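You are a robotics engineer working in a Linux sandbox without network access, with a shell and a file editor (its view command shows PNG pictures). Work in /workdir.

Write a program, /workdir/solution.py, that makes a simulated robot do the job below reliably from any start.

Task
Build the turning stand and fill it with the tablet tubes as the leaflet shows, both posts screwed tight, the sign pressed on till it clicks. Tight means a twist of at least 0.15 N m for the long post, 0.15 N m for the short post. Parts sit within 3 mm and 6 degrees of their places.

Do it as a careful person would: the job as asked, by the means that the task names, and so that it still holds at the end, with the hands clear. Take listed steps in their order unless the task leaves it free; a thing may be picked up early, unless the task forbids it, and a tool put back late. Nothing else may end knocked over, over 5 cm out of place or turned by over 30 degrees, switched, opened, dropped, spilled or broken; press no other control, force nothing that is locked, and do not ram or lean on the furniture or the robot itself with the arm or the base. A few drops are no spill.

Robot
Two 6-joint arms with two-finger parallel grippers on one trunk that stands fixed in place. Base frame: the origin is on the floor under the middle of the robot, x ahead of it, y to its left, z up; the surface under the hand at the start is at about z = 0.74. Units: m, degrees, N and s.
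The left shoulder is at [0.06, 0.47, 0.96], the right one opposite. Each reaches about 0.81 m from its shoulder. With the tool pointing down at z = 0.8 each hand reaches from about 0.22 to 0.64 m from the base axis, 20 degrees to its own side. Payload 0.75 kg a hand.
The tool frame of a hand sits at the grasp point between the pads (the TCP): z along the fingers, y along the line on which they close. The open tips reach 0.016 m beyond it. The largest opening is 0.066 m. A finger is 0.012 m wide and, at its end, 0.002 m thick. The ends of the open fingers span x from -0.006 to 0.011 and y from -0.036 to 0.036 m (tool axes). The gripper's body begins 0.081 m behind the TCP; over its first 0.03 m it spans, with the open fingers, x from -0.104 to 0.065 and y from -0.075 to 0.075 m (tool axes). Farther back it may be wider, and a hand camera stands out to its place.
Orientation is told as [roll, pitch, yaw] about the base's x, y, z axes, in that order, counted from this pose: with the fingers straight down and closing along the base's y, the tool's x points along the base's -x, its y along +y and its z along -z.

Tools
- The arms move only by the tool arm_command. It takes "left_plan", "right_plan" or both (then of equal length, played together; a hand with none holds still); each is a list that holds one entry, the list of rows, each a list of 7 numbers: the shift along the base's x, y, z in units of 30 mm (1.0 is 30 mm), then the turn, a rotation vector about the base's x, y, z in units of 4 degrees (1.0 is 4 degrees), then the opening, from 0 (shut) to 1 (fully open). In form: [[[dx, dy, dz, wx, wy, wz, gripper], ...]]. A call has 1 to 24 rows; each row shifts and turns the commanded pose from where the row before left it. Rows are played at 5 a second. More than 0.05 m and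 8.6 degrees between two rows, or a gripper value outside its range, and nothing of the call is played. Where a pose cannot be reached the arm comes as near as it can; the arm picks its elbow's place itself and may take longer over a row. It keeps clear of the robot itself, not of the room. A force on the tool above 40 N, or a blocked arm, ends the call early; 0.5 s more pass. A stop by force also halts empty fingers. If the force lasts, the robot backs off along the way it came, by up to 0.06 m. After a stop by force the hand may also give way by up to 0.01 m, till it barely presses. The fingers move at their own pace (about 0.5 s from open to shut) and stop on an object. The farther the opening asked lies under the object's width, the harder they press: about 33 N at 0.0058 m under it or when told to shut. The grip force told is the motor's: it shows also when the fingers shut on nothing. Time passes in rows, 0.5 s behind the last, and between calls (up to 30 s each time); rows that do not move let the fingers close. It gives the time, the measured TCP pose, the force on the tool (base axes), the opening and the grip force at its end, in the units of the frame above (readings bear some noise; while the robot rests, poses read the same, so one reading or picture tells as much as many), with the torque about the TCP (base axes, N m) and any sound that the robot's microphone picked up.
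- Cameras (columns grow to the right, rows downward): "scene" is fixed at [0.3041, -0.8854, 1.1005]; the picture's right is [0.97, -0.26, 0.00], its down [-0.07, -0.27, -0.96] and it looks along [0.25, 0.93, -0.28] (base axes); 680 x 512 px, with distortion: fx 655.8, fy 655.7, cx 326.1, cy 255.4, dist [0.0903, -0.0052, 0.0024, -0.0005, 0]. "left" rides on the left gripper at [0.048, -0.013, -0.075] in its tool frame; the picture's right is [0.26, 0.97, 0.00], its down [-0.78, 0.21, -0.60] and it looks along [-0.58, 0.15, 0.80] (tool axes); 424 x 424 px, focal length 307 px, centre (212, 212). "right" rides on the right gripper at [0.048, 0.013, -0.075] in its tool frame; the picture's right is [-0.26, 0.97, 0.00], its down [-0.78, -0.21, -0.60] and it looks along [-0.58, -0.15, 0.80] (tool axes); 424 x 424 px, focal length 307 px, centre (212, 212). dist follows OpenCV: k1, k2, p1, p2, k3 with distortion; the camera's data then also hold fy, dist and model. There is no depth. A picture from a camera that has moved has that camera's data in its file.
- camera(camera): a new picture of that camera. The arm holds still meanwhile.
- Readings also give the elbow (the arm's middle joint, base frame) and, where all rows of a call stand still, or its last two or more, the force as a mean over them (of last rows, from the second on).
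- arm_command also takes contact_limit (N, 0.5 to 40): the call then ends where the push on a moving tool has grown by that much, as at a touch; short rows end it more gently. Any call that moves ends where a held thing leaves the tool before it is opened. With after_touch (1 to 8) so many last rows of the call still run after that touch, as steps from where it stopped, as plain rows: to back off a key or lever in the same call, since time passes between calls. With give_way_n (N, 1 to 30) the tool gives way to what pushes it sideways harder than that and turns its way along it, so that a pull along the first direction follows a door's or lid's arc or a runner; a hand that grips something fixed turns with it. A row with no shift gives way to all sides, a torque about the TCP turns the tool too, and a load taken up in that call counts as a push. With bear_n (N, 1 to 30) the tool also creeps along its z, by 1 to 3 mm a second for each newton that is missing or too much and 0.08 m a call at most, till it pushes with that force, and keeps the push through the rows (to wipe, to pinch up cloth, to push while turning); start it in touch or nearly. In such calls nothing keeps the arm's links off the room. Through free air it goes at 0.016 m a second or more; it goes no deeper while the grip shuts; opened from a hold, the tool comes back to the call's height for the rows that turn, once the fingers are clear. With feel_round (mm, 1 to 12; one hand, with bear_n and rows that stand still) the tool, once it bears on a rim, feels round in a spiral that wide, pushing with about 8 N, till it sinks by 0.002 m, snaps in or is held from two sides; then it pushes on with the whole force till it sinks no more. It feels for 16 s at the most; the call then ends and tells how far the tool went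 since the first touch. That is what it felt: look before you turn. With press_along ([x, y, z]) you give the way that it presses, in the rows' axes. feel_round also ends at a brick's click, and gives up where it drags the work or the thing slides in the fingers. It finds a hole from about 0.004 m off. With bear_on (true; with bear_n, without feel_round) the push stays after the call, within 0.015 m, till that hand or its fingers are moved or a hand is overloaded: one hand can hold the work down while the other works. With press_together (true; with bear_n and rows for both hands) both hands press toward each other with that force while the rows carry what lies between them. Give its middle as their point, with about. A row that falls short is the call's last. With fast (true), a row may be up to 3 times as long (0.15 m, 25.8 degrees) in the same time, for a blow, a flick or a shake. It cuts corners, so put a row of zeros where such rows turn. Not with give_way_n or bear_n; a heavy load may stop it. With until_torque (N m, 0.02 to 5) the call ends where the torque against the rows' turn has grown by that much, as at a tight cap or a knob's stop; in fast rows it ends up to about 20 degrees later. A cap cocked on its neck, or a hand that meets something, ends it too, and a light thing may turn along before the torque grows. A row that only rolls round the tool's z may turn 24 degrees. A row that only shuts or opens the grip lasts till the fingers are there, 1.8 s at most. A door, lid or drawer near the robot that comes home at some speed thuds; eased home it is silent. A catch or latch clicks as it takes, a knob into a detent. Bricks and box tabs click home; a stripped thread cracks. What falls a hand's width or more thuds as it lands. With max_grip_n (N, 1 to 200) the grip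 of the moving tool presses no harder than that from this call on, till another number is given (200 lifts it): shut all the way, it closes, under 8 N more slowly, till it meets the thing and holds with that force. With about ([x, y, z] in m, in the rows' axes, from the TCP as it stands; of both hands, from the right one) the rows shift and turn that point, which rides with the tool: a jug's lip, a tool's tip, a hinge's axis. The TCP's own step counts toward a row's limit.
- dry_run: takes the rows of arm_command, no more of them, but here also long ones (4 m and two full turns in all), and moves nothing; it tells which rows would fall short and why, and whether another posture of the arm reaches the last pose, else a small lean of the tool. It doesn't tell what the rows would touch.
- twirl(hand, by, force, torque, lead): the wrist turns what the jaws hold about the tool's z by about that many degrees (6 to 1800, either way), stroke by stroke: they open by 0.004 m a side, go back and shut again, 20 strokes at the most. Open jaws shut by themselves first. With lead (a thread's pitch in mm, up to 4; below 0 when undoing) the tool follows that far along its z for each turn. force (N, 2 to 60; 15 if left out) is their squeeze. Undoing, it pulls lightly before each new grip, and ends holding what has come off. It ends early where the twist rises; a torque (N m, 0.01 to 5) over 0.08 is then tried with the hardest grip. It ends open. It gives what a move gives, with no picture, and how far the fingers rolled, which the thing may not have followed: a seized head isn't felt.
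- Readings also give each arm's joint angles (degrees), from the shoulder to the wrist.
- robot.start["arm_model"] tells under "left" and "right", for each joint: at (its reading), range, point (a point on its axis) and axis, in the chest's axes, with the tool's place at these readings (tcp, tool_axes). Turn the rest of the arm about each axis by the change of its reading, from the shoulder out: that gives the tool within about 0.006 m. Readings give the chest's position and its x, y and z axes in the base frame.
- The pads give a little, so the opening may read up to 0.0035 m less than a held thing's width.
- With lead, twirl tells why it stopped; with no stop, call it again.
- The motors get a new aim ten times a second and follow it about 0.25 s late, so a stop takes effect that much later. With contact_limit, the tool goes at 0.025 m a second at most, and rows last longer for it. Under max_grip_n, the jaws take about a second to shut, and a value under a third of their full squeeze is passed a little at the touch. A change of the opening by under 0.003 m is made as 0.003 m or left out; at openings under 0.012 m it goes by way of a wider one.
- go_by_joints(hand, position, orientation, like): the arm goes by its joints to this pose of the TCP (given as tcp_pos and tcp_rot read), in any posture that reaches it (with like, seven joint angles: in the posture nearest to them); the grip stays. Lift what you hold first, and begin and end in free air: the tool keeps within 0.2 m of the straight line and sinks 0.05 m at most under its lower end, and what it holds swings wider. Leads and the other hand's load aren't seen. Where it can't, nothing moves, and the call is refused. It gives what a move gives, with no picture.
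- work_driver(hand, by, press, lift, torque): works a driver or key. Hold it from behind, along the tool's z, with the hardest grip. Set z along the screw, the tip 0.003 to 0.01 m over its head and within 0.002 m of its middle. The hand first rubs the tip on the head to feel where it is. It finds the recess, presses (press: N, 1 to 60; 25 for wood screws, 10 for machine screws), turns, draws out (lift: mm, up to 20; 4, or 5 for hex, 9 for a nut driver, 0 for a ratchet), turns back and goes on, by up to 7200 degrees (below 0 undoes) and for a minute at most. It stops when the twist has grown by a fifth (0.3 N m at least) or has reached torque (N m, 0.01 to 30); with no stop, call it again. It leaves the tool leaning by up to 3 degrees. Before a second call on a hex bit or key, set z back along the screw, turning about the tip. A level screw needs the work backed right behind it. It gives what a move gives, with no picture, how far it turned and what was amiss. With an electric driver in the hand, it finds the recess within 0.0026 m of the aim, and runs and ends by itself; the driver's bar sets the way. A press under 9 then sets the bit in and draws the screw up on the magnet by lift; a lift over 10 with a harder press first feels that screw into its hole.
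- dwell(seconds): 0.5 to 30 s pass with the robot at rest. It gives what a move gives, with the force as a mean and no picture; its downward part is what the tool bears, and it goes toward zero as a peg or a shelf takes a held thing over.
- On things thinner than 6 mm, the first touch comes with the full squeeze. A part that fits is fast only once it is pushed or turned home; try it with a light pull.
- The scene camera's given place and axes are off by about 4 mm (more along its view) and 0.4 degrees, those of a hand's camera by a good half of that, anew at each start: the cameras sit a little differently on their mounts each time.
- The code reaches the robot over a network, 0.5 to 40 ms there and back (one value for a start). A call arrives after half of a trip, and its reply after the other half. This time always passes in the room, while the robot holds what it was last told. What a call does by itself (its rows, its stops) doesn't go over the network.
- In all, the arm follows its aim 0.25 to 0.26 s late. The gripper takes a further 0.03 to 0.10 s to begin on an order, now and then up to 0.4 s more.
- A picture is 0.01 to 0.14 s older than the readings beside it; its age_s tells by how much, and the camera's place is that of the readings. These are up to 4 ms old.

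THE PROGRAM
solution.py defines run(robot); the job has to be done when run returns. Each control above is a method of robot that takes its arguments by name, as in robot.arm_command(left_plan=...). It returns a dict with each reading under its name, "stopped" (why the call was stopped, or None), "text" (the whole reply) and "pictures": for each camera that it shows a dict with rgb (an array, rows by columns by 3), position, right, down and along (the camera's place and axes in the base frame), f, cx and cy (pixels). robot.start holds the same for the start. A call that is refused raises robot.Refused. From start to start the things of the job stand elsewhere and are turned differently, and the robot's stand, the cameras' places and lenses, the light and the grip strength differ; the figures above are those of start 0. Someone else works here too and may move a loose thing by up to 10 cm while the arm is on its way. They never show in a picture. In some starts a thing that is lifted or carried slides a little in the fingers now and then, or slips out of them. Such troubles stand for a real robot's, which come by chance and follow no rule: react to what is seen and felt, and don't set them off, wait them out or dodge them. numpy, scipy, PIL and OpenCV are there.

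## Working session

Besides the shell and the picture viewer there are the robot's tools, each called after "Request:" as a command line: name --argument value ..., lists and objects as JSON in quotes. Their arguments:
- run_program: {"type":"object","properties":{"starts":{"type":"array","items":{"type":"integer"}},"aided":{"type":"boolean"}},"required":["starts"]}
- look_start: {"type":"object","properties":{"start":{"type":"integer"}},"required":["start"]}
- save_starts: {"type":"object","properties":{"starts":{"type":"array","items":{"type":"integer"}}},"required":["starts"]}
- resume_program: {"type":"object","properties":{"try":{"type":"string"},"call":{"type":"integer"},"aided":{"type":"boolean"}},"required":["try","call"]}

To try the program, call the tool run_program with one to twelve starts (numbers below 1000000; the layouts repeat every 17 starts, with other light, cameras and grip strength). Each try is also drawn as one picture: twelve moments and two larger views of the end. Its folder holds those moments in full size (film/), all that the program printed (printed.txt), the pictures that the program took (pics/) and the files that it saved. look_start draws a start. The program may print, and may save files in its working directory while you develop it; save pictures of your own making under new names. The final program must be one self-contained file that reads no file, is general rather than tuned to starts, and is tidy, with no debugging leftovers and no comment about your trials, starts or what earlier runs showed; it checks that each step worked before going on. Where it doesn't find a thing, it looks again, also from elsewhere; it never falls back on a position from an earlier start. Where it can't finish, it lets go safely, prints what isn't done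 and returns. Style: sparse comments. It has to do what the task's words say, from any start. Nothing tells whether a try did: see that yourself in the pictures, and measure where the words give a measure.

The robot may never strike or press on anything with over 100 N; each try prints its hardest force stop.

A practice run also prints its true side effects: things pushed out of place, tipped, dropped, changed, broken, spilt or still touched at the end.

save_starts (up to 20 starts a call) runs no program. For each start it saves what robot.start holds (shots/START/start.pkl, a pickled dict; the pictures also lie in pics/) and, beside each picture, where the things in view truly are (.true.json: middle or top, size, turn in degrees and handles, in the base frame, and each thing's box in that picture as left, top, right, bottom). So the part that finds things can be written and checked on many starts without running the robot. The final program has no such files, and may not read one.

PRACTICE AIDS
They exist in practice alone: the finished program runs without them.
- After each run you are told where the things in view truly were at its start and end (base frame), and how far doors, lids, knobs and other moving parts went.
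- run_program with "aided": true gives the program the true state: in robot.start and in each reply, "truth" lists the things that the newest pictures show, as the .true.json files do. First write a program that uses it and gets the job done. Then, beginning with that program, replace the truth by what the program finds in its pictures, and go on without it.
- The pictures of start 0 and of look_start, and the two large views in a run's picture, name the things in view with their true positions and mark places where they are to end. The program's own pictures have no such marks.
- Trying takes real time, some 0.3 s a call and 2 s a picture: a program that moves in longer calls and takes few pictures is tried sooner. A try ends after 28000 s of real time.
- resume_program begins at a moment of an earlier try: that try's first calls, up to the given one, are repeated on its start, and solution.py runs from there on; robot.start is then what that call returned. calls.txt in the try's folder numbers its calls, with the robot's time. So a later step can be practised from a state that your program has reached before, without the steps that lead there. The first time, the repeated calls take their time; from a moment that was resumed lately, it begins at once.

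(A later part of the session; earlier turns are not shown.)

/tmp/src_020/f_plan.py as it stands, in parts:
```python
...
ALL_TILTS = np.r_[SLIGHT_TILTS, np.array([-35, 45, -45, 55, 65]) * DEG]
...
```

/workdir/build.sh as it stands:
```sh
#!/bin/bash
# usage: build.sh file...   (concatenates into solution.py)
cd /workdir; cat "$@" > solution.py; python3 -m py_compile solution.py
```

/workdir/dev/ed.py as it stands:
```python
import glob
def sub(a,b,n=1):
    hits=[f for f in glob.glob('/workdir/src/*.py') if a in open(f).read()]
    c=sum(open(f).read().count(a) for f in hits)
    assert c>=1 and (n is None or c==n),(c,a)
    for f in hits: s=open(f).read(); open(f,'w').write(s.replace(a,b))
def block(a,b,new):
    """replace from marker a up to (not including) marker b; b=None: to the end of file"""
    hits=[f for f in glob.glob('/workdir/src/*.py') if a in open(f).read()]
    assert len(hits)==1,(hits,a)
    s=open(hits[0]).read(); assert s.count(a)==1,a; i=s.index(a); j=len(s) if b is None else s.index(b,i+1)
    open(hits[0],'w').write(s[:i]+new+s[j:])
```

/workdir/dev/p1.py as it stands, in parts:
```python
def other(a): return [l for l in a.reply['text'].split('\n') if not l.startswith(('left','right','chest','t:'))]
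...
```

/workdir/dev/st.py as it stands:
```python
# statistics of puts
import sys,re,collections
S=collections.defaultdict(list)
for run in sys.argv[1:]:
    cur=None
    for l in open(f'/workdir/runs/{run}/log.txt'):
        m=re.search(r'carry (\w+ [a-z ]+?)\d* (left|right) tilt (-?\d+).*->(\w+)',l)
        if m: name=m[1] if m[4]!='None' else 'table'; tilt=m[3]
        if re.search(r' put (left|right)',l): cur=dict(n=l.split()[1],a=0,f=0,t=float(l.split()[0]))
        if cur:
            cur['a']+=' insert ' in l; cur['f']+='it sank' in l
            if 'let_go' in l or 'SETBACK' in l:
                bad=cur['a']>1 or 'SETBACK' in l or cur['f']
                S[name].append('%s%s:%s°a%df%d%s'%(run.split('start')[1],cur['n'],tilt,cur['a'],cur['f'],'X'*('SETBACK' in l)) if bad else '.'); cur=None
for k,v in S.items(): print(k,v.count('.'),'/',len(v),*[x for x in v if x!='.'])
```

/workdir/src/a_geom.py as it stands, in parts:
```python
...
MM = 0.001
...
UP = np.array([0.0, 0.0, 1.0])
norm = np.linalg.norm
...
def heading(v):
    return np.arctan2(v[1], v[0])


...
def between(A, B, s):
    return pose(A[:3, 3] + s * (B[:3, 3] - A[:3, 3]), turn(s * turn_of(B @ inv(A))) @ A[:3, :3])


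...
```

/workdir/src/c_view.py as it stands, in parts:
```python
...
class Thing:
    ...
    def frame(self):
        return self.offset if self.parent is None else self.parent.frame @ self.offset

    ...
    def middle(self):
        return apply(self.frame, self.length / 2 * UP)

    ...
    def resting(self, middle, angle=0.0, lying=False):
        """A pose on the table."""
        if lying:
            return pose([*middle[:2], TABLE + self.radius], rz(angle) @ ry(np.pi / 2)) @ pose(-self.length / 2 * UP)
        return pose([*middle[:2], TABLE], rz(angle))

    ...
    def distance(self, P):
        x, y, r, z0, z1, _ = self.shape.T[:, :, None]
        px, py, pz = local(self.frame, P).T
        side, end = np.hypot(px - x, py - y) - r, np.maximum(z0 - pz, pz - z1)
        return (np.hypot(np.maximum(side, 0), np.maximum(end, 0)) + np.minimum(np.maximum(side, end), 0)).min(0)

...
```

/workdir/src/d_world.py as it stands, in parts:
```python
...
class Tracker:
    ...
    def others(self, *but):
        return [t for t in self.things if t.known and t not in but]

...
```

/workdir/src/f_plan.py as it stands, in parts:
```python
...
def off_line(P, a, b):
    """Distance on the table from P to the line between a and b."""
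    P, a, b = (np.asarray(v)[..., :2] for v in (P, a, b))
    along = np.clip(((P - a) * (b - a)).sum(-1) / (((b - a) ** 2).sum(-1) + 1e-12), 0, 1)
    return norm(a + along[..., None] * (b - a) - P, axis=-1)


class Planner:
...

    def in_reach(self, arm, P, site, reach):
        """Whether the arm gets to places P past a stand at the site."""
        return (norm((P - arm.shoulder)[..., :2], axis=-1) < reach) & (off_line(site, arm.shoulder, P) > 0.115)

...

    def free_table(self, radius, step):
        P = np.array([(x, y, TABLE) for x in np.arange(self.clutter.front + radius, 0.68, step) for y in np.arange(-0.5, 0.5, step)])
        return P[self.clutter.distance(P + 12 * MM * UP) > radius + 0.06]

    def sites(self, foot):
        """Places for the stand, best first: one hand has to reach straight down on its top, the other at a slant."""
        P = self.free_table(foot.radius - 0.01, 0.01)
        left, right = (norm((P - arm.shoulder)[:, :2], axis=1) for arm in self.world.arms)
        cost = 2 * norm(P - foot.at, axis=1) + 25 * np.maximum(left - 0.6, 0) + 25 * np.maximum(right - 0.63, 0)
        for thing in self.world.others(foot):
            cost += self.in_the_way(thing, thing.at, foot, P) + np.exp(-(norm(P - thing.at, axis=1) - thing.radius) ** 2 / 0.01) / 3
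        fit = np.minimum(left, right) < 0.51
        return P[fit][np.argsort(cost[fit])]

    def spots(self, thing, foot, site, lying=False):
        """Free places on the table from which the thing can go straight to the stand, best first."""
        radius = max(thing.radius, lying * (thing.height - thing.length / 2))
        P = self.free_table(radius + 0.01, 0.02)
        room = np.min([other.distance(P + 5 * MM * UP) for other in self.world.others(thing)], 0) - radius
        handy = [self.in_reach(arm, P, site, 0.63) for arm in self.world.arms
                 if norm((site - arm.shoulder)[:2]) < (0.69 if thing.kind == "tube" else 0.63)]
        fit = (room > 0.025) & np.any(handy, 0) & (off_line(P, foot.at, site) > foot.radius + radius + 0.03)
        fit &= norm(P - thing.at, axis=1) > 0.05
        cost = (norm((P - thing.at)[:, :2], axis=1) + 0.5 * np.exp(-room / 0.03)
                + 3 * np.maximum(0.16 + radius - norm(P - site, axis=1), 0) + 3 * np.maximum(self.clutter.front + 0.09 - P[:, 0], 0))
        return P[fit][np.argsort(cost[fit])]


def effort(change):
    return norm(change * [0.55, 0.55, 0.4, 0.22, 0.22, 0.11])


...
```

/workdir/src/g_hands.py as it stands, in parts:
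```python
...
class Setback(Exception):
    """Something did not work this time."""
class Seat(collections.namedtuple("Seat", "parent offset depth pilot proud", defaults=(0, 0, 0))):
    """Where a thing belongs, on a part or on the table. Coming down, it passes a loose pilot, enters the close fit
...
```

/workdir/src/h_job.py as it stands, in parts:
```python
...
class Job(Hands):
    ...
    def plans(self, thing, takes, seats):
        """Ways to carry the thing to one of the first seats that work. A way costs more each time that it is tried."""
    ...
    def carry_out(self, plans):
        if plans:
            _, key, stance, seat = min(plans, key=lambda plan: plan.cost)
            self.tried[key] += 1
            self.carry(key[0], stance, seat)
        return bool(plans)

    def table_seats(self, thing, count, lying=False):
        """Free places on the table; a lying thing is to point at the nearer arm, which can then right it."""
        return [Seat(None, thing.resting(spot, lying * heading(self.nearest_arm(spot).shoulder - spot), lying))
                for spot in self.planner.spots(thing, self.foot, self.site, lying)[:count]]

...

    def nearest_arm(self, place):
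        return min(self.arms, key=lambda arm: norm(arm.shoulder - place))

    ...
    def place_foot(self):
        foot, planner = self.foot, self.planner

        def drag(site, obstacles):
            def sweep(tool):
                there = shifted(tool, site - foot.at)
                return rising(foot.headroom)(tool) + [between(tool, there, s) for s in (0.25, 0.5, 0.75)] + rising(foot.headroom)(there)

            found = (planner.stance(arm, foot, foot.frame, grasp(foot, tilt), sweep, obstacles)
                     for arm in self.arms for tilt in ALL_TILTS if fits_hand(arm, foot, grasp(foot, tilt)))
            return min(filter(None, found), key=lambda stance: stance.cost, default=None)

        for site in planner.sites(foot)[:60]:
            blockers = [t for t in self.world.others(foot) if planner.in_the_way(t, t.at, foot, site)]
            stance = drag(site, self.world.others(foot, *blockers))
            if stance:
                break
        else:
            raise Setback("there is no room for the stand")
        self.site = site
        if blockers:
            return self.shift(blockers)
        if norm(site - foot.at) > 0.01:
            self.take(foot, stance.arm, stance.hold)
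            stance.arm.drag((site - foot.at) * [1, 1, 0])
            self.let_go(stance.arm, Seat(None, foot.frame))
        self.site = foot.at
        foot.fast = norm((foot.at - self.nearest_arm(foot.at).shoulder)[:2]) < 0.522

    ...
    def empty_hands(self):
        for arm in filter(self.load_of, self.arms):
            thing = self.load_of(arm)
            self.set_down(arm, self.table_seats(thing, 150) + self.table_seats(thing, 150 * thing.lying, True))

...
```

```bash
cd /workdir/dev; cat > e.py <<'E'
from ed import *
block('    def in_reach(self','    def free_table','''    def stretch(self, arm, P, site):
        """How far the arm has to reach to places P; out of its reach where a stand at the site is in between."""
        return norm((P - arm.shoulder)[..., :2], axis=-1) + (off_line(site, arm.shoulder, P) < 0.115)

    def in_the_way(self, thing, foot, site):
        blocks = off_line(thing.at, foot.at, site) < foot.radius + thing.radius + 8 * MM
        if thing.name in ("brass bearing", "orange turntable"):
            return blocks
        return blocks | (np.min([self.stretch(arm, thing.at, site) for arm in self.world.arms], 0) > 0.78)

''')
sub('self.in_the_way(thing, thing.at, foot, P)','self.in_the_way(thing, foot, P)')
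sub('planner.in_the_way(t, t.at, foot, site)','planner.in_the_way(t, foot, site)')
block('    def spots(self','\n\ndef effort','''    def spots(self, thing, arms, track, lying):
        """Free places off the foot's track to which one of the arms can bring the thing, and from which it can go
        straight to the stand, best first."""
        radius, site = max(thing.radius, lying * (thing.height - thing.length / 2)), track[1]
        P = self.free_table(radius + 0.01, 0.02)
        room = np.min([other.distance(P + 5 * MM * UP) for other in self.world.others(thing)], 0) - radius
        fitters = [arm for arm in self.world.arms if norm((site - arm.shoulder)[:2]) < (0.69 if thing.kind == "tube" else 0.63)]
        to, fro = (np.min([self.stretch(arm, P, site) for arm in group], 0) for group in (arms, fitters or arms))
        fit = (room > 0.025) & (np.maximum(to, fro) < 0.73) & (off_line(P, *track) > radius + 0.1)
        fit &= norm(P - thing.at, axis=1) > 0.05
        excess = [0.16 + radius - norm(P - site, axis=1), self.clutter.front + 0.09 - P[:, 0], to - 0.68, 3 * (fro - 0.62)]
        cost = norm((P - thing.at)[:, :2], axis=1) + 0.5 * np.exp(-room / 0.03) + 3 * np.maximum(excess, 0).sum(0)
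        return P[fit][np.argsort(cost[fit])]
''')
block('    def table_seats','    def nearest_arm','''    def table_seats(self, thing, arms, lying=False):
        """Free places on the table; a lying thing is to point at the nearer arm, which can then right it."""
        foot = self.foot.at if self.foot.known else self.foot.last_seen
        spots = self.planner.spots(thing, arms, (foot, foot if self.site is None else self.site), lying) if arms else []
        return [Seat(None, thing.resting(spot, lying * heading(self.nearest_arm(spot).shoulder - spot), lying)) for spot in spots[:100]]

    def shift(self, things):
        """Stands one of the things where it is out of the way and easy to take; failing that, makes room for it."""
        loose = [t for t in self.world.others(self.foot, *things) if t.parent is None and norm(t.middle - things[0].middle) < 0.2]
        for thing in things + sorted(loose, key=lambda t: t.distance(things[0].middle[None])[0]):
            for tilts, lying in [(RIGHTING_TILTS, False), (CROSS_TILTS, True)] if thing.lying else [(ALL_TILTS, False)]:
                takes = self.takes(thing, tilts)
                if self.carry_out(self.plans(thing, takes, self.table_seats(thing, {arm for arm, _ in takes}, lying))):
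                    return
        raise Setback(f"the {things[0].name} cannot be taken")

''')
sub('''self.table_seats(thing, 150) + self.table_seats(thing, 150 * thing.lying, True))''','''self.table_seats(thing, [arm]) + self.table_seats(thing, [arm], thing.lying))''')
E
python3 e.py; (python3 sim.py 33 33.1 33.2 33.3 33.4 21.2 21.3 19 20 21 22 23 25 > /tmp/s1.txt 2>&1 & python3 sim.py 29 30 31 32 17.2 18.2 19.2 20.2 22.2 23.2 24.2 25.2 26.2 > /tmp/s2.txt 2>&1; wait); cat /tmp/s1.txt /tmp/s2.txt | uniq | sed -E 's/ [ob][LR]-?[0-9]+//g; s/ ~[LR][0-9]+/~/g'
```

```text
33 15s slide 0.12 [ 0.68  0.49] foR18 beL35 tuL35 loL35 @R0 tuL35 [shL0] shR18 @R0 [siL10] siR18 !R0
33.1 17s slide 0.13 [ 0.68  0.48] [oR18] foR0 beL26 tuL35 loL35 @R0 tuL35 [shL0] shR18 @R0~ [siL10] siR18 !R0
33.2 13s slide 0.20 [ 0.51  0.65] [tuL0] [bL18] foR26 beL10 tuL0 loL10 @L0~~ tuL26 shL10 @L0~ siL18 !L10
33.3 13s slide 0.12 [ 0.65  0.51] foR18 beL26 tuL26 loL26 @R0 tuL35 shL35 @R0 [siL18] siR26 !R0
33.4 14s slide 0.13 [ 0.68  0.48] foR26 beL26 tuL35 loL35 @R0 tuL35 [shL0] shR18 @R0 [siL10] siR18 !R0
21.2 15s slide 0.19 [ 0.51  0.65] [oR10] [shL0] [shL-10] [shL10] [tuL0] foL26 beL0 tuL0 loL18 @L0~ [oL53] tuL18 shL10 @L0~ siL10 !L10
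21.3 14s slide 0.18 [ 0.65  0.51] [bR0] [bR10] foR26 beL26 tuL26 loL35 @R0 [oR53] tuL35 shL35 @R0 [siL10] siR26 !R0
19 14s slide 0.24 [ 0.51  0.59] [tuR26] [bR0] foR10 beL0 tuR18 loL10 @L0~ tuL35 shL35 @L0~~ siL10 !L10
20 13s slide 0.20 [ 0.51  0.62] [oR18] [bR10] foR35 beL-10 tuL0 loL0 @L0~ tuL10 shL10 @L0~~ siL10 !L10
21 11s slide 0.19 [ 0.51  0.65] [tuL0] [oR10] foR35 beL0 tuL0 loL26 @L0~ [oR60]~ tuL35 shL10 @L0~~ siL10 !L10
22 13s slide 0.09 [ 0.59  0.51] [oR0] foR10 beL18 tuL10 loL18 @R0 tuL18 shL26 @R0 siL26 !R10
23 11s slide 0.07 [ 0.50  0.61] [tuL10] foL10 beL0 tuL10 loL10 @L0~~ tuL18 shL10 @L0~ siR35 !L10
25 12s slide 0.03 [ 0.61  0.51] foR0 beL18 tuL10 loL18 @R0 [oL45] tuL26 shL26 @R0 siL35 !R0
29 14s slide 0.22 [ 0.50  0.62] [tuL0] [bR10] foR10 beL26 tuL0 loL10 @L0~ tuL18 shL10 @L0~~ siL18 !L0
30 14s slide 0.10 [ 0.51  0.62] [bR10] foL10 beL0 tuL0 loL0 @L0~~ tuL10 shL35 @L0~~ siL18 !L10
31 15s slide 0.08 [ 0.51  0.62] [oR10] foL10 beL0 tuL0 loL10 @L0 tuL10 shL10 @L0~~ siL10 !L10
32 14s slide 0.05 [ 0.49  0.63] [bL0] foL10 beL-10 tuL0 loL10 @L0~ tuL10 shL10 @L0 siL10 !L0
17.2 9s slide 0.16 [ 0.50  0.64] foL18 beL-10 tuL0 loL10 @L0~ tuL10 shL18 @L0~~ siL26 !L0
18.2 13s slide 0.09 [ 0.60  0.48] foR10 beL18 tuL10 loL18 @R0 tuL18 shL26 @R0 siL26 !R0
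19.2 14s slide 0.24 [ 0.51  0.59] [tuL18] [bR0] foR10 beL0 tuL18 loL10 @L0~ tuR35 shL35 @L0~~ siL18 !L10
20.2 13s slide 0.18 [ 0.51  0.67] [oR26] foL26 beL-10 tuL0 loL0 @L0~~ tuL10 shL10 @L0~~ siL18 !L10
22.2 12s slide 0.07 [ 0.62  0.50] foR10 beL18 tuL18 loL26 @R0 tuL26 shL26 @R0 siL35 !R0
23.2 12s slide 0.05 [ 0.61  0.50] foR10 beL18 tuL10 loL18 @R0 tuL18 shL26 @R0 siL35 !R0
24.2 10s slide 0.07 [ 0.51  0.59] [bR10] foL10 beL-10 tuL0 loL18 @L0 tuL26 shL10 @L0~ siL10 !L0
25.2 11s slide 0.03 [ 0.61  0.51] foR0 beL10 tuL10 loL18 @R0 tuL26 shL26 @R0 siL35 !R0
26.2 11s slide 0.04 [ 0.46  0.66] foL0 beL-10 tuL0 loL0 @L0~~ tuL18 shL0 @L0~~ siL10 !L0
```

```bash
cd /workdir/dev; cat > e.py <<'E'
from ed import *
sub('''                if self.carry_out(self.plans(thing, takes, self.table_seats(thing, {arm for arm, _ in takes}, lying))):
''','''                seats = [seat for seat in self.table_seats(thing, {arm for arm, _ in takes}, lying)
                         if thing in things or norm(seat.frame[:3, 3] - things[0].middle) > 0.2]
                if self.carry_out(self.plans(thing, takes, seats)):
''')
E
python3 e.py; python3 sim.py 21.2; cd ..; ./build.sh src/*.py dev/trace.py; cp -r src /tmp/src_021
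```

```text
21.2 12s slide 0.19 [ 0.51  0.65] [oR10] [shL0] [tuL0] foL26 beL0 tuL0 loL18 @L0 oR26 oR26 ~R36 oR26 oR35 [oL53] oL18 tuL18 shL10 @L0 bL26 bR26 bR26 ~L18 bR26 bR35 siL10 !L10
```

Request:
run_program --starts '[20,21,25,22,23,24]' --aided true

```text
start 20: the program ran to its end; ended at 1206 s after 802 calls; force stops 0; side effects: none; picture: runs/021_start20/film.png
truly, at the start (base frame, m): stand foot middle [0.559, -0.003, 0.778], turned -137.0 degrees; brass bearing middle [0.328, 0.438, 0.745], turned -9.0 degrees; orange turntable middle [0.357, 0.248, 0.759], turned -75.0 degrees; orange tablet tube middle [0.426, 0.026, 0.782], turned 109.0 degrees; orange tablet tube middle [0.384, -0.261, 0.782], turned 83.0 degrees; orange tablet tube middle [0.395, -0.332, 0.782], turned -77.0 degrees; orange tablet tube middle [0.425, -0.169, 0.782], turned 101.0 degrees; orange tablet tube middle [0.328, -0.047, 0.782], turned -13.0 degrees; blue turntable middle [0.574, 0.211, 0.759], turned -78.0 degrees; blue tablet tube middle [0.539, -0.205, 0.782], turned 70.0 degrees; blue tablet tube middle [0.355, -0.183, 0.782], turned -94.0 degrees; blue tablet tube middle [0.456, -0.382, 0.782], turned 123.0 degrees; blue tablet tube middle [0.455, -0.317, 0.782], turned -98.0 degrees; blue tablet tube middle [0.343, 0.027, 0.782], turned -140.0 degrees; long post middle [0.427, 0.376, 0.809], turned -81.0 degrees; short post middle [0.365, 0.368, 0.784], turned -34.0 degrees
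truly, at the end (base frame, m): stand foot middle [0.361, 0.075, 0.778], turned -137.0 degrees; orange turntable middle [0.361, 0.075, 0.787], turned -4.0 degrees; orange tablet tube middle [0.338, 0.113, 0.815], turned 123.0 degrees; orange tablet tube middle [0.403, 0.057, 0.815], turned 139.0 degrees; orange tablet tube middle [0.391, 0.109, 0.815], turned 156.0 degrees; orange tablet tube middle [0.318, 0.064, 0.815], turned 8.0 degrees; orange tablet tube middle [0.358, 0.03, 0.815], turned 106.0 degrees; blue turntable middle [0.361, 0.075, 0.915], turned 91.0 degrees; blue tablet tube middle [0.405, 0.076, 0.943], turned -93.0 degrees; blue tablet tube middle [0.325, 0.048, 0.943], turned -144.0 degrees; blue tablet tube middle [0.374, 0.119, 0.943], turned -41.0 degrees; blue tablet tube middle [0.323, 0.101, 0.943], turned 82.0 degrees; blue tablet tube middle [0.375, 0.033, 0.943], turned -98.0 degrees; long post middle [0.361, 0.075, 0.875], turned -133.0 degrees; short post middle [0.361, 0.075, 0.979], turned -62.0 degrees; round offer sign middle [0.361, 0.075, 1.031], turned -90.0 degrees
The stand is built and filled.

start 21: the program ran to its end; ended at 1366 s after 911 calls; force stops 0; side effects: none; picture: runs/021_start21/film.png
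truly, at the start (base frame, m): stand foot middle [0.559, -0.011, 0.778], turned -87.0 degrees; brass bearing middle [0.411, 0.376, 0.745], turned -97.0 degrees; orange turntable middle [0.474, 0.183, 0.759], turned -84.0 degrees; orange tablet tube middle [0.396, 0.013, 0.782], turned -12.0 degrees; orange tablet tube middle [0.673, -0.168, 0.782], turned 150.0 degrees; orange tablet tube middle [0.463, -0.128, 0.782], turned 37.0 degrees; orange tablet tube middle [0.611, -0.395, 0.782], turned -117.0 degrees; orange tablet tube middle [0.668, -0.02, 0.782], turned 33.0 degrees; blue turntable middle [0.663, 0.149, 0.759], turned 94.0 degrees; blue tablet tube middle [0.357, -0.085, 0.782], turned 66.0 degrees; blue tablet tube middle [0.498, -0.292, 0.782], turned 104.0 degrees; blue tablet tube middle [0.445, -0.067, 0.782], turned 10.0 degrees; blue tablet tube middle [0.381, -0.389, 0.782], turned 149.0 degrees; blue tablet tube middle [0.605, -0.173, 0.782], turned 24.0 degrees; long post middle [0.683, 0.309, 0.809], turned -79.0 degrees; short post middle [0.349, 0.22, 0.784], turned 162.0 degrees
truly, at the end (base frame, m): stand foot middle [0.387, 0.098, 0.778], turned -121.0 degrees; orange turntable middle [0.388, 0.097, 0.787], turned 68.0 degrees; orange tablet tube middle [0.417, 0.131, 0.815], turned -148.0 degrees; orange tablet tube middle [0.384, 0.053, 0.815], turned -126.0 degrees; orange tablet tube middle [0.429, 0.08, 0.815], turned -167.0 degrees; orange tablet tube middle [0.365, 0.136, 0.815], turned 129.0 degrees; orange tablet tube middle [0.344, 0.087, 0.815], turned 83.0 degrees; blue turntable middle [0.387, 0.098, 0.915], turned -90.0 degrees; blue tablet tube middle [0.424, 0.072, 0.944], turned -97.0 degrees; blue tablet tube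 middle [0.343, 0.098, 0.944], turned 153.0 degrees; blue tablet tube middle [0.373, 0.14, 0.944], turned -136.0 degrees; blue tablet tube middle [0.424, 0.125, 0.944], turned 128.0 degrees; blue tablet tube middle [0.374, 0.056, 0.944], turned 71.0 degrees; long post middle [0.387, 0.098, 0.876], turned -120.0 degrees; short post middle [0.387, 0.098, 0.979], turned 152.0 degrees; round offer sign middle [0.387, 0.098, 1.031], turned 167.0 degrees
Setback: the left hand does not settle
The stand is built and filled.

start 25: the program ran to its end; ended at 789 s after 358 calls; force stops 0; side effects: none; picture: runs/021_start25/film.png
truly, at the start (base frame, m): stand foot middle [0.375, -0.08, 0.778], turned 154.0 degrees; brass bearing middle [0.433, 0.347, 0.745], turned -4.0 degrees; orange turntable middle [0.364, 0.122, 0.759], turned -95.0 degrees; orange tablet tube middle [0.407, -0.269, 0.782], turned 40.0 degrees; orange tablet tube middle [0.507, -0.185, 0.782], turned 84.0 degrees; orange tablet tube middle [0.341, -0.343, 0.782], turned 13.0 degrees; orange tablet tube middle [0.504, -0.122, 0.782], turned 67.0 degrees; orange tablet tube middle [0.626, 0.014, 0.782], turned 178.0 degrees; blue turntable middle [0.573, 0.136, 0.759], turned -72.0 degrees; blue tablet tube middle [0.325, -0.452, 0.782], turned 111.0 degrees; blue tablet tube middle [0.412, -0.499, 0.782], turned 93.0 degrees; blue tablet tube middle [0.403, -0.335, 0.782], turned -70.0 degrees; blue tablet tube middle [0.576, -0.112, 0.782], turned -93.0 degrees; blue tablet tube middle [0.579, -0.252, 0.782], turned -25.0 degrees; long post middle [0.582, 0.268, 0.809], turned -115.0 degrees; short post middle [0.35, 0.347, 0.784], turned -60.0 degrees
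truly, at the end (base frame, m): stand foot middle [0.355, -0.052, 0.778], turned 155.0 degrees; brass bearing middle [0.443, 0.108, 0.758], turned -11.0 degrees; orange turntable middle [0.364, 0.122, 0.759], turned -95.0 degrees; orange tablet tube middle [0.407, -0.269, 0.782], turned 40.0 degrees; orange tablet tube middle [0.507, -0.185, 0.782], turned 84.0 degrees; orange tablet tube middle [0.341, -0.343, 0.782], turned 13.0 degrees; orange tablet tube middle [0.504, -0.122, 0.782], turned 67.0 degrees; orange tablet tube middle [0.626, 0.014, 0.782], turned 178.0 degrees; blue turntable middle [0.573, 0.136, 0.759], turned -72.0 degrees; blue tablet tube middle [0.325, -0.452, 0.782], turned 111.0 degrees; blue tablet tube middle [0.412, -0.499, 0.782], turned 93.0 degrees; blue tablet tube middle [0.403, -0.335, 0.782], turned -70.0 degrees; blue tablet tube middle [0.576, -0.112, 0.782], turned -93.0 degrees; blue tablet tube middle [0.579, -0.252, 0.782], turned -25.0 degrees; long post middle [0.582, 0.268, 0.809], turned -115.0 degrees; short post middle [0.35, 0.347, 0.784], turned -60.0 degrees
Setback: the brass bearing slipped out
Setback: the brass bearing is nowhere to be seen
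Setback: the brass bearing is nowhere to be seen
Setback: the brass bearing is nowhere to be seen
Setback: the brass bearing is nowhere to be seen
Setback: the brass bearing is nowhere to be seen
Setback: the brass bearing is nowhere to be seen
Not done: put the brass bearing on; put the orange turntable on; put the white long post on; screw the long post tight; put orange tube 1 in; put orange tube 2 in; put orange tube 3 in; put orange tube 4 in; put orange tube 5 in; put the blue turntable on; put the white short post on; screw the short post tight; put blue tube 1 in; put blue tube 2 in; put blue tube 3 in; put blue tube 4 in; put blue tube 5 in; put the red sign on; press the sign till it clicks

start 22: the program ran to its end; ended at 1183 s after 795 calls; force stops 0; side effects: none; picture: runs/021_start22/film.png
truly, at the start (base frame, m): stand foot middle [0.434, -0.065, 0.778], turned -90.0 degrees; brass bearing middle [0.255, 0.324, 0.745], turned 89.0 degrees; orange turntable middle [0.314, 0.167, 0.759], turned -98.0 degrees; orange tablet tube middle [0.297, -0.217, 0.782], turned 75.0 degrees; orange tablet tube middle [0.395, -0.421, 0.782], turned 131.0 degrees; orange tablet tube middle [0.305, -0.033, 0.782], turned -68.0 degrees; orange tablet tube middle [0.391, -0.216, 0.782], turned -46.0 degrees; orange tablet tube middle [0.546, -0.019, 0.782], turned -15.0 degrees; blue turntable middle [0.53, 0.117, 0.759], turned 51.0 degrees; blue tablet tube middle [0.568, -0.356, 0.782], turned 37.0 degrees; blue tablet tube middle [0.461, -0.456, 0.782], turned -11.0 degrees; blue tablet tube middle [0.552, -0.13, 0.782], turned 135.0 degrees; blue tablet tube middle [0.363, -0.309, 0.782], turned -126.0 degrees; blue tablet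 tube middle [0.558, -0.264, 0.782], turned -42.0 degrees; long post middle [0.552, 0.255, 0.809], turned -67.0 degrees; short post middle [0.459, 0.25, 0.784], turned 172.0 degrees
truly, at the end (base frame, m): stand foot middle [0.345, -0.044, 0.778], turned -97.0 degrees; orange turntable middle [0.345, -0.045, 0.787], turned -117.0 degrees; orange tablet tube middle [0.365, -0.084, 0.815], turned -159.0 degrees; orange tablet tube middle [0.305, -0.024, 0.815], turned -134.0 degrees; orange tablet tube middle [0.389, -0.037, 0.815], turned 24.0 degrees; orange tablet tube middle [0.314, -0.076, 0.815], turned 49.0 degrees; orange tablet tube middle [0.352, -0.001, 0.815], turned -66.0 degrees; blue turntable middle [0.346, -0.044, 0.915], turned 37.0 degrees; blue tablet tube middle [0.303, -0.031, 0.943], turned 8.0 degrees; blue tablet tube middle [0.388, -0.029, 0.943], turned -173.0 degrees; blue tablet tube middle [0.345, 0.001, 0.943], turned 176.0 degrees; blue tablet tube middle [0.32, -0.081, 0.943], turned -118.0 degrees; blue tablet tube middle [0.373, -0.08, 0.943], turned 60.0 degrees; long post middle [0.345, -0.044, 0.875], turned -101.0 degrees; short post middle [0.345, -0.044, 0.979], turned -148.0 degrees; round offer sign middle [0.345, -0.044, 1.031], turned 54.0 degrees
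Setback: the brass bearing is not where it was
The stand is built and filled.

start 23: the program ran to its end; ended at 1637 s after 1028 calls; force stops 0; side effects: none; picture: runs/021_start23/film.png
truly, at the start (base frame, m): stand foot middle [0.361, -0.004, 0.778], turned -18.0 degrees; brass bearing middle [0.369, 0.296, 0.745], turned -59.0 degrees; orange turntable middle [0.379, 0.175, 0.759], turned -90.0 degrees; orange tablet tube middle [0.602, -0.098, 0.782], turned -99.0 degrees; orange tablet tube middle [0.64, -0.227, 0.782], turned -24.0 degrees; orange tablet tube middle [0.423, -0.208, 0.782], turned 168.0 degrees; orange tablet tube middle [0.471, -0.266, 0.782], turned 60.0 degrees; orange tablet tube middle [0.515, -0.169, 0.782], turned 162.0 degrees; blue turntable middle [0.551, 0.164, 0.759], turned -102.0 degrees; blue tablet tube middle [0.304, -0.295, 0.782], turned 149.0 degrees; blue tablet tube middle [0.371, -0.144, 0.782], turned 134.0 degrees; blue tablet tube middle [0.378, -0.302, 0.782], turned -106.0 degrees; blue tablet tube middle [0.45, -0.381, 0.782], turned -169.0 degrees; blue tablet tube middle [0.485, -0.051, 0.782], turned -164.0 degrees; long post middle [0.486, 0.288, 0.809], turned -61.0 degrees; short post middle [0.413, 0.378, 0.784], turned -53.0 degrees
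truly, at the end (base frame, m): stand foot middle [0.339, 0.065, 0.778], turned -23.0 degrees; orange turntable middle [0.338, 0.065, 0.787], turned 89.0 degrees; orange tablet tube middle [0.352, 0.022, 0.815], turned -17.0 degrees; orange tablet tube middle [0.302, 0.039, 0.815], turned 16.0 degrees; orange tablet tube middle [0.302, 0.092, 0.815], turned 45.0 degrees; orange tablet tube middle [0.383, 0.065, 0.815], turned -92.0 degrees; orange tablet tube middle [0.352, 0.108, 0.815], turned 46.0 degrees; blue turntable middle [0.339, 0.065, 0.915], turned 28.0 degrees; blue tablet tube middle [0.308, 0.033, 0.944], turned -123.0 degrees; blue tablet tube middle [0.384, 0.072, 0.944], turned -64.0 degrees; blue tablet tube middle [0.36, 0.025, 0.944], turned -11.0 degrees; blue tablet tube middle [0.299, 0.085, 0.944], turned -170.0 degrees; blue tablet tube middle [0.346, 0.109, 0.944], turned 49.0 degrees; long post middle [0.339, 0.065, 0.876], turned -133.0 degrees; short post middle [0.339, 0.065, 0.979], turned -88.0 degrees; round offer sign middle [0.339, 0.065, 1.031], turned -136.0 degrees
Setback: the orange turntable is not where it was
Setback: the blue tube is not where it was
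Setback: the blue tube is not where it was put
Setback: the blue tube is not where it was
The stand is built and filled.

start 24: the program ran to its end; ended at 1123 s after 733 calls; force stops 0; side effects: none; picture: runs/021_start24/film.png
truly, at the start (base frame, m): stand foot middle [0.425, 0.051, 0.778], turned -9.0 degrees; brass bearing middle [0.305, 0.436, 0.745], turned 84.0 degrees; orange turntable middle [0.425, 0.225, 0.759], turned -86.0 degrees; orange tablet tube middle [0.555, 0.005, 0.782], turned 172.0 degrees; orange tablet tube middle [0.295, -0.386, 0.782], turned 6.0 degrees; orange tablet tube middle [0.487, -0.361, 0.782], turned 134.0 degrees; orange tablet tube middle [0.397, -0.276, 0.782], turned -150.0 degrees; orange tablet tube middle [0.555, -0.398, 0.782], turned -40.0 degrees; blue turntable middle [0.629, 0.149, 0.759], turned 151.0 degrees; blue tablet tube middle [0.301, -0.07, 0.782], turned -176.0 degrees; blue tablet tube middle [0.448, -0.093, 0.782], turned -82.0 degrees; blue tablet tube middle [0.37, -0.221, 0.782], turned 110.0 degrees; blue tablet tube middle [0.543, -0.073, 0.782], turned 91.0 degrees; blue tablet tube middle [0.366, -0.091, 0.782], turned 103.0 degrees; long post middle [0.627, 0.278, 0.809], turned -93.0 degrees; short post middle [0.559, 0.369, 0.784], turned -117.0 degrees
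truly, at the end (base frame, m): stand foot middle [0.373, 0.078, 0.778], turned -11.0 degrees; orange turntable middle [0.372, 0.078, 0.787], turned 164.0 degrees; orange tablet tube middle [0.417, 0.08, 0.815], turned 20.0 degrees; orange tablet tube middle [0.334, 0.103, 0.815], turned 82.0 degrees; orange tablet tube middle [0.388, 0.036, 0.815], turned -164.0 degrees; orange tablet tube middle [0.337, 0.05, 0.815], turned -99.0 degrees; orange tablet tube middle [0.384, 0.122, 0.815], turned -96.0 degrees; blue turntable middle [0.372, 0.078, 0.915], turned 42.0 degrees; blue tablet tube middle [0.413, 0.096, 0.943], turned 113.0 degrees; blue tablet tube middle [0.35, 0.039, 0.943], turned -167.0 degrees; blue tablet tube middle [0.368, 0.123, 0.943], turned 113.0 degrees; blue tablet tube middle [0.402, 0.044, 0.943], turned 151.0 degrees; blue tablet tube middle [0.328, 0.088, 0.943], turned 38.0 degrees; long post middle [0.373, 0.078, 0.875], turned -114.0 degrees; short post middle [0.373, 0.078, 0.979], turned -161.0 degrees; round offer sign middle [0.373, 0.078, 1.031], turned -21.0 degrees
Setback: the red sign is not where it was
The stand is built and filled.
```

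```bash
cd /workdir; cat dev/sl.sh; grep -n -B12 -A12 "slipped out" runs/021_start25/log.txt | cut -c1-220 | head -60; cd dev; python3 st.py 021_start2{0,1,2,3,4} | cut -c1-250
```

```text
#!/bin/bash
# sl.sh RUN from to : slice of the log
awk -F'#' -v a=$2 -v b=$3 '{split($2,x," "); if (x[1]>=a && x[1]<=b) print}' /workdir/runs/$1/log.txt | sed -e 's/  */ /g; s/orange/o/g; s/blue/b/g; s/white //g; s/black //g; s/brass //g; s/turntable/deck/g' | cut -c1-${4:-230}
9- 128 #60    look r 4 
10- 128 #60  mount brass bearing ->black foot [353.7 -52.3 758.0]
11- 128 #60   carry brass bearing left tilt 10 cost 1.1 ->black foot [353.7 -52.3 758.0]
12- 128 #60    take brass bearing left 
13- 138 #63     look l 2 brass bearing 0.79/104 d0.0 err[ 0.3 -1.5  0.0] tilt 0/0.0
14- 141 #65     look l 1 brass bearing 0.74/150 d0.0 err[ 0.3 -1.6  0.0] tilt 0/0.0
15- 143 #67     look l 1 brass bearing 0.77/161 d0.0 err[ 0.3 -1.6  0.0] tilt 0/0.0
16- 146 #71     look l 1 brass bearing 0.74/160 d0.0 err[ 0.3 -1.6  0.0] tilt 0/0.0
17- 146 #71     align 4 [-2.1  0.8 -1.5] [ 0.5 -0.7  0.6]
18- 151 #74    look l 1 brass bearing 0.85/160 d0.3 err[ 0.2 -0.9 -0.1] tilt 0/0.3
19- 151 #74    put left ->black foot [353.7 -52.3 758.0]
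20- 155 #75        >> stopped in row 13 (left hand): the held thing left the tool; the commanded pose is now the measured one heard thud
21: 155 #75     SETBACK the brass bearing slipped out
22- 155 #75  get_clear
23- 158 #76   line err [-0.6  2.5  0.3] F [ 0.8  0.2 -5.2] w 0.0
24- 158 #77   look l 3 
25- 158 #77  search
26- 158 #77   look_from left 
27- 163 #81    look l 7 
28- 163 #81   look_from left 
29- 166 #83    look l 9 
30- 166 #83   look_from left 
31- 170 #85    look l 9 
32- 170 #85   find
33- 170 #85   look_from left 
table 9 / 9
brass bearing 5 / 5
orange turntable 6 / 7 21#142:0°a1f0X
white long post 5 / 5
orange tube 25 / 25
blue turntable 5 / 5
white short post 5 / 5
blue tube 25 / 27 23#721:26°a1f0X 23#936:35°a2f0
red sign 3 / 5 22#736:26°a2f1 23#970:35°a2f1
```

View /workdir/runs/021_start25/film.png

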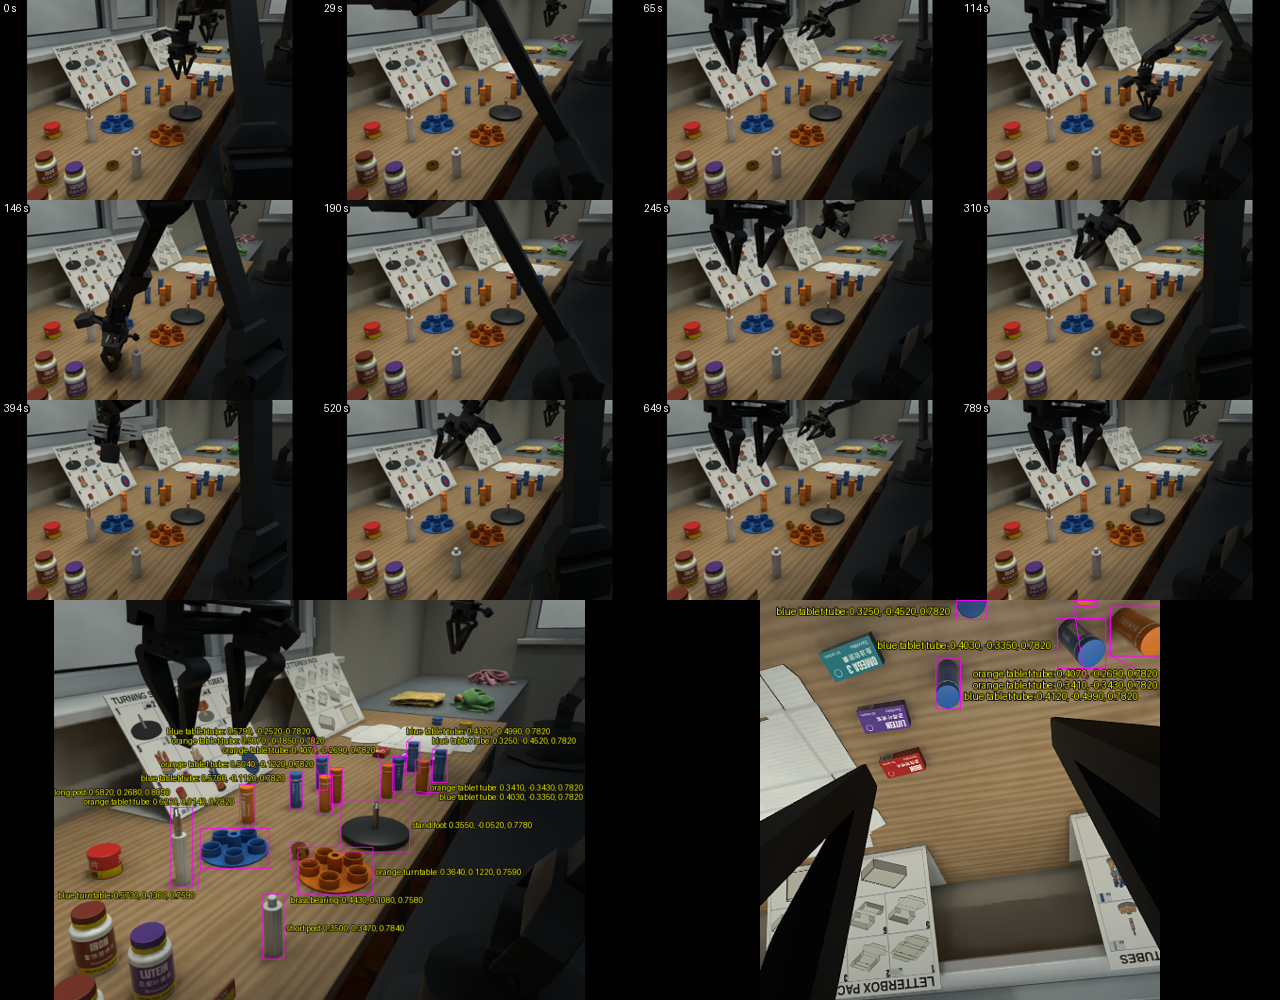

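```bash
cd /workdir; dev/sl.sh 021_start21 136 215 200 | cut -c1-200 | head -50; echo; dev/sl.sh 021_start23 706 800 220 | head -70
```

```text
 253 #137 look l 2 o deck 0.68/566 d0.0 err[-2.5 -1.6 -0.5] tilt 0/0.0
 255 #139 look l 2 o deck 0.56/605 d0.0 err[-2.5 -1.6 -0.5] tilt 0/0.0
 255 #139 align 0
 260 #142 look l 3 o deck 0.55/532 d0.8 err[-2.6 -1.2 0.4] tilt 0/0.2
 260 #142 put left ->foot [ 386.1 96.3 768.0]
 263 #144 look l 3 o deck 0.57/533 d0.4 err[-3.4 -0.8 0.5] tilt 0/0.4
 263 #144 insert left o deck ->foot [ 386.1 96.3 768.0] 
 267 #146 look l 3 foot - d0.0 err[-3.9 -1.7 0.2] tilt 0/0.0|o deck 0.58/536 d0.2 err[-3.0 -1.8 0.6] tilt 0/0.3
 268 #148 look l 3 foot - d0.0 err[-3.9 -1.7 0.2] tilt 0/0.0|o deck 0.59/535 d0.3 err[-4.0 -2.0 0.2] tilt 1/0.1
 268 #148 align 2 [-1.2 -1.2 -0.9] [-1.0 -0.1 -0.2]
 270 #150 look l 3 foot - d0.0 err[-3.9 -1.7 0.2] tilt 0/0.0|o deck 0.59/535 d0.2 err[-3.7 -1.5 0.1] tilt 1/0.2
 276 #157 look l 3 foot - d0.0 err[-3.8 -1.7 0.2] tilt 0/0.0|o deck 0.60/535 d0.2 err[-3.6 -2.1 0.2] tilt 1/0.1
 282 #164 look l 3 foot - d0.0 err[-3.8 -1.7 0.2] tilt 0/0.0|o deck 0.59/535 d0.2 err[-3.5 -1.9 0.1] tilt 1/0.1
 288 #171 look l 3 foot - d0.0 err[-3.8 -1.7 0.2] tilt 0/0.0|o deck 0.59/535 d0.3 err[-4.2 -1.2 0.1] tilt 1/0.3
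 294 #177 align 25 [-0.8 -0.9 0.6] [ 1.7 1.3 -0.2]
 294 #177 SETBACK the left hand does not settle
 294 #177 get_clear
 297 #178 line err [ 0.1 0.1 -1.1] F [ 0.1 -0.1 -6.5] w 24.6
 297 #179 look l 3 o deck 0.58/535 d0.2 err[-3.1 -1.2 0.4] tilt 1/0.1
 297 #179 put left ->None [ 409.2 340.0 740.0]
 302 #182 look l 3 o deck 0.55/535 d0.2 err[-2.0 -1.0 -0.5] tilt 1/0.1
 306 #184 look l 2 o deck 0.57/535 d1.3 err[-3.2 -0.3 -1.3] tilt 1/0.4
 308 #185 line err [ 0.7 -0.5 1.1] F [-0.6 0.9 7.6] w 24.6
 308 #185 let_go left ->None [ 409.2 340.0 740.0]
 314 #190 look l 4 
 314 #190 mount o deck ->foot [ 386.1 96.3 768.0]
 314 #190 carry o deck left tilt -10 cost 0.1 ->foot [ 386.1 96.3 768.0]
 314 #190 take o deck left 
 317 #192 look l 4 o deck 0.78/495 d0.1 err[-1.8 -0.8 -0.5] tilt 0/0.0
 320 #194 look l 2 o deck 0.66/582 d0.2 err[-1.6 -0.7 -0.5] tilt 0/0.0
 322 #196 look l 2 o deck 0.57/614 d0.1 err[-1.6 -0.6 -0.5] tilt 0/0.0
 322 #196 align 0
 327 #199 look l 3 o deck 0.56/541 d0.6 err[-2.9 -0.8 0.2] tilt 0/0.3
 327 #199 put left ->foot [ 386.1 96.3 768.0]
 330 #201 look l 3 o deck 0.60/543 d0.6 err[-3.1 -0.9 0.7] tilt 0/0.3
 330 #201 insert left o deck ->foot [ 386.1 96.3 768.0] 
 334 #203 look l 1 foot - d0.0 err[-3.9 -1.7 0.2] tilt 0/0.0|o deck 0.59/542 d0.1 err[-4.1 -1.6 0.6] tilt 0/0.1
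 334 #203 align 0
 336 #205 look l 1 foot - d0.0 err[-3.9 -1.7 0.2] tilt 0/0.0|o deck 0.59/542 d0.0 err[-3.4 -1.1 0.7] tilt 0/0.1
 338 #207 look l 1 foot - d0.0 err[-3.9 -1.7 0.2] tilt 0/0.0|o deck 0.59/542 d0.0 err[-3.7 -1.6 0.5] tilt 0/0.1
 338 #207 align 2 [ 0.6 -0.4 0.2] [ 0.3 0.2 0.0]
 340 #208 line err [ 0.3 -0.3 -0.1] F [ 1.3 -0.7 1.9] w 24.6
 342 #209 line err [ 0.6 -0.4 -0.0] F [ 0.4 0.1 2.2] w 24.6
 344 #210 line err [ 0.6 -0.5 3.2] F [ 0.7 -1.2 7.9] w 24.6
 344 #211 look l 2 o deck 0.62/516 d0.6 err[-3.4 -1.3 1.3] tilt 0/0.8
 344 #211 let_go left ->foot [ 386.0 96.7 768.0]

1152 #706 look r 5 
1152 #706 fill b deck
1152 #706 carry b tube8 right tilt 26 cost 0.6 ->b deck [ 368.6 97.0 901.6]
1152 #706 take b tube8 right 
1161 #709 look r 2 b tube8 0.86/117 d0.0 err[ 2.0 -7.0 0.5] tilt 0/0.0
1164 #711 look r 2 b tube8 0.85/178 d0.1 err[ 2.0 -6.9 0.5] tilt 0/0.0
1166 #713 look r 2 b tube8 0.80/244 d0.0 err[ 2.0 -6.9 0.5] tilt 0/0.0
1170 #718 look r 2 b tube8 0.81/246 d0.0 err[ 2.0 -6.9 0.5] tilt 0/0.0
1170 #718 align 5 [-0.7 -1.1 -0.7] [ 0.0 -0.3 1.1]
1175 #721 look r 3 b tube8 0.77/246 d0.3 err[ 2.4 -6.0 0.3] tilt 0/0.3
1175 #721 put right ->b deck [ 368.6 97.0 901.6]
1184 #725 look r 2 b tube8 0.36/223 d3.6 err[15.3 7.5 -6.1] tilt 39/0.8|short post 0.23/40 d0.0 err[ 9.0 -8.1 -1.0] tilt 0/0.1
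1184 #725 insert right b tube8 ->b deck [ 368.6 97.0 901.6] 
1188 #727 look r 3 b deck 0.83/18 d0.2 err[ 9.0 -8.2 1.4] tilt 2/1.1|b tube8 0.30/54 d18.0 err[ 17.5 8.3 -69.9] tilt 134/0.3
1188 #727 align 0
1188 #727 SETBACK the b tube is not where it was
1188 #727 get_clear
1191 #728 line err [ 0.3 0.7 -3.9] F [ -8.1 -13.5 -5.7] w 27.5
1191 #729 look r 2 b tube8 0.13/196 d2.0 err[ 17.9 7.7 -70.6] tilt 135/1.2
1191 #729 put right ->None [ 436.4 -100.0 740.0]
1197 #732 look r 4 b tube8 0.10/213 d2.7 err[ 17.3 4.8 -69.9] tilt 135/0.3
1201 #734 look r 3 b tube8 0.09/209 d0.5 err[ 18.3 4.4 -69.9] tilt 135/0.2
1203 #735 line err [-0.9 -0.1 -0.4] F [-6.8 -5.6 2.1] w 27.5
1203 #735 let_go right ->None [ 436.4 -100.0 740.0]
1210 #740 look r 6 b tube8 0.03/82 d0.0 err[ 105.9 110.5 27.5] tilt 90/0.0
1210 #740 look_from right 
1215 #743 look r 5 b tube8 0.04/54 d0.0 err[ 105.9 110.5 27.5] tilt 90/0.0
1215 #743 look_from right 
1218 #745 look r 5 b tube8 0.10/82 d0.0 err[ 105.9 110.5 27.5] tilt 90/0.0
1218 #745 look_from right 
1221 #747 look r 8 b tube8 0.07/83 d0.0 err[ 105.9 110.5 27.5] tilt 90/0.0
1221 #747 SETBACK the b tube is not where it was put
1221 #747 get_clear
1225 #748 line err [-0.3 -0.7 -0.5] F [-0.6 -0.9 -4.9] w 65.5
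1225 #749 look r 9 
1225 #749 search
1225 #749 look_from right 
1228 #751 look r 4 
1228 #751 look_from right 
1231 #753 look r 4 
1231 #753 look_from right 
1234 #755 look r 7 
1234 #755 find b tube8 [ 332.4 -215.7 754.2] lying -131
1234 #755 shift 
1234 #755 carry b tube8 right tilt 65 cost 3.3 ->None [ 416.4 -180.0 740.0]
1234 #755 take b tube8 right 
1243 #758 look r 2 b tube8 0.80/149 d0.6 err[ 3.7 -7.3 -0.8] tilt 90/90.0
1246 #760 look r 1 b tube8 0.84/156 d0.1 err[ 3.7 -7.2 -0.8] tilt 90/90.0
1249 #762 look r 1 b tube8 0.77/166 d0.1 err[ 3.7 -7.2 -0.8] tilt 90/90.0
1250 #764 look r 1 b tube8 0.77/165 d0.0 err[ 3.7 -7.1 -0.8] tilt 90/90.0
1250 #764 align 2 [-1.2 -1.2 -0.4] [-0.7 -0.1 0.1]
1254 #767 look r 2 b tube8 0.82/166 d2.2 err[ 3.7 -6.2 0.3] tilt 90/91.4
1254 #767 put right ->None [ 416.4 -180.0 740.0]
1265 #770 look r 3 b tube8 0.76/166 d1.4 err[ 4.0 -5.5 0.2] tilt 1/1.2
1268 #772 look r 3 b tube8 0.79/166 d0.6 err[ 3.4 -6.2 -0.4] tilt 2/0.5
1270 #773 line err [ 0.4 1.3 2.2] F [-3.8 -7.1 7.3] w 27.5
1270 #773 let_go right ->None [ 416.4 -180.0 740.0]
1277 #778 look r 3 
1277 #778 fill b deck
1277 #778 carry b tube8 right tilt 35 cost 0.7 ->b deck [ 368.2 97.0 901.7]
1277 #778 take b tube8 right 
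1281 #780 look r 3 b tube8 0.89/115 d0.5 err[ 4.1 -7.6 0.5] tilt 0/0.0
1284 #782 look r 3 b tube8 0.89/171 d0.4 err[ 3.8 -7.4 0.5] tilt 0/0.0
1286 #784 look r 2 b tube8 0.84/229 d0.1 err[ 3.7 -7.3 0.5] tilt 0/0.0
1286 #784 align 0
1291 #787 look r 3 b tube8 0.81/227 d0.8 err[ 2.9 -6.4 0.8] tilt 0/0.8
1291 #787 put right ->b deck [ 368.2 97.0 901.7]
1298 #790 look r 2 b tube8 0.79/216 d1.8 err[ 8.3 -9.2 0.2] tilt 2/1.0
1298 #790 insert right b tube8 ->b deck [ 368.1 97.1 901.7] 
1302 #792 look r 2 b deck - d0.1 err[ 8.3 -8.1 1.2] tilt 2/1.3|b tube8 0.78/164 d1.5 err[ 8.5 -9.1 -0.4] tilt 2/1.5
```

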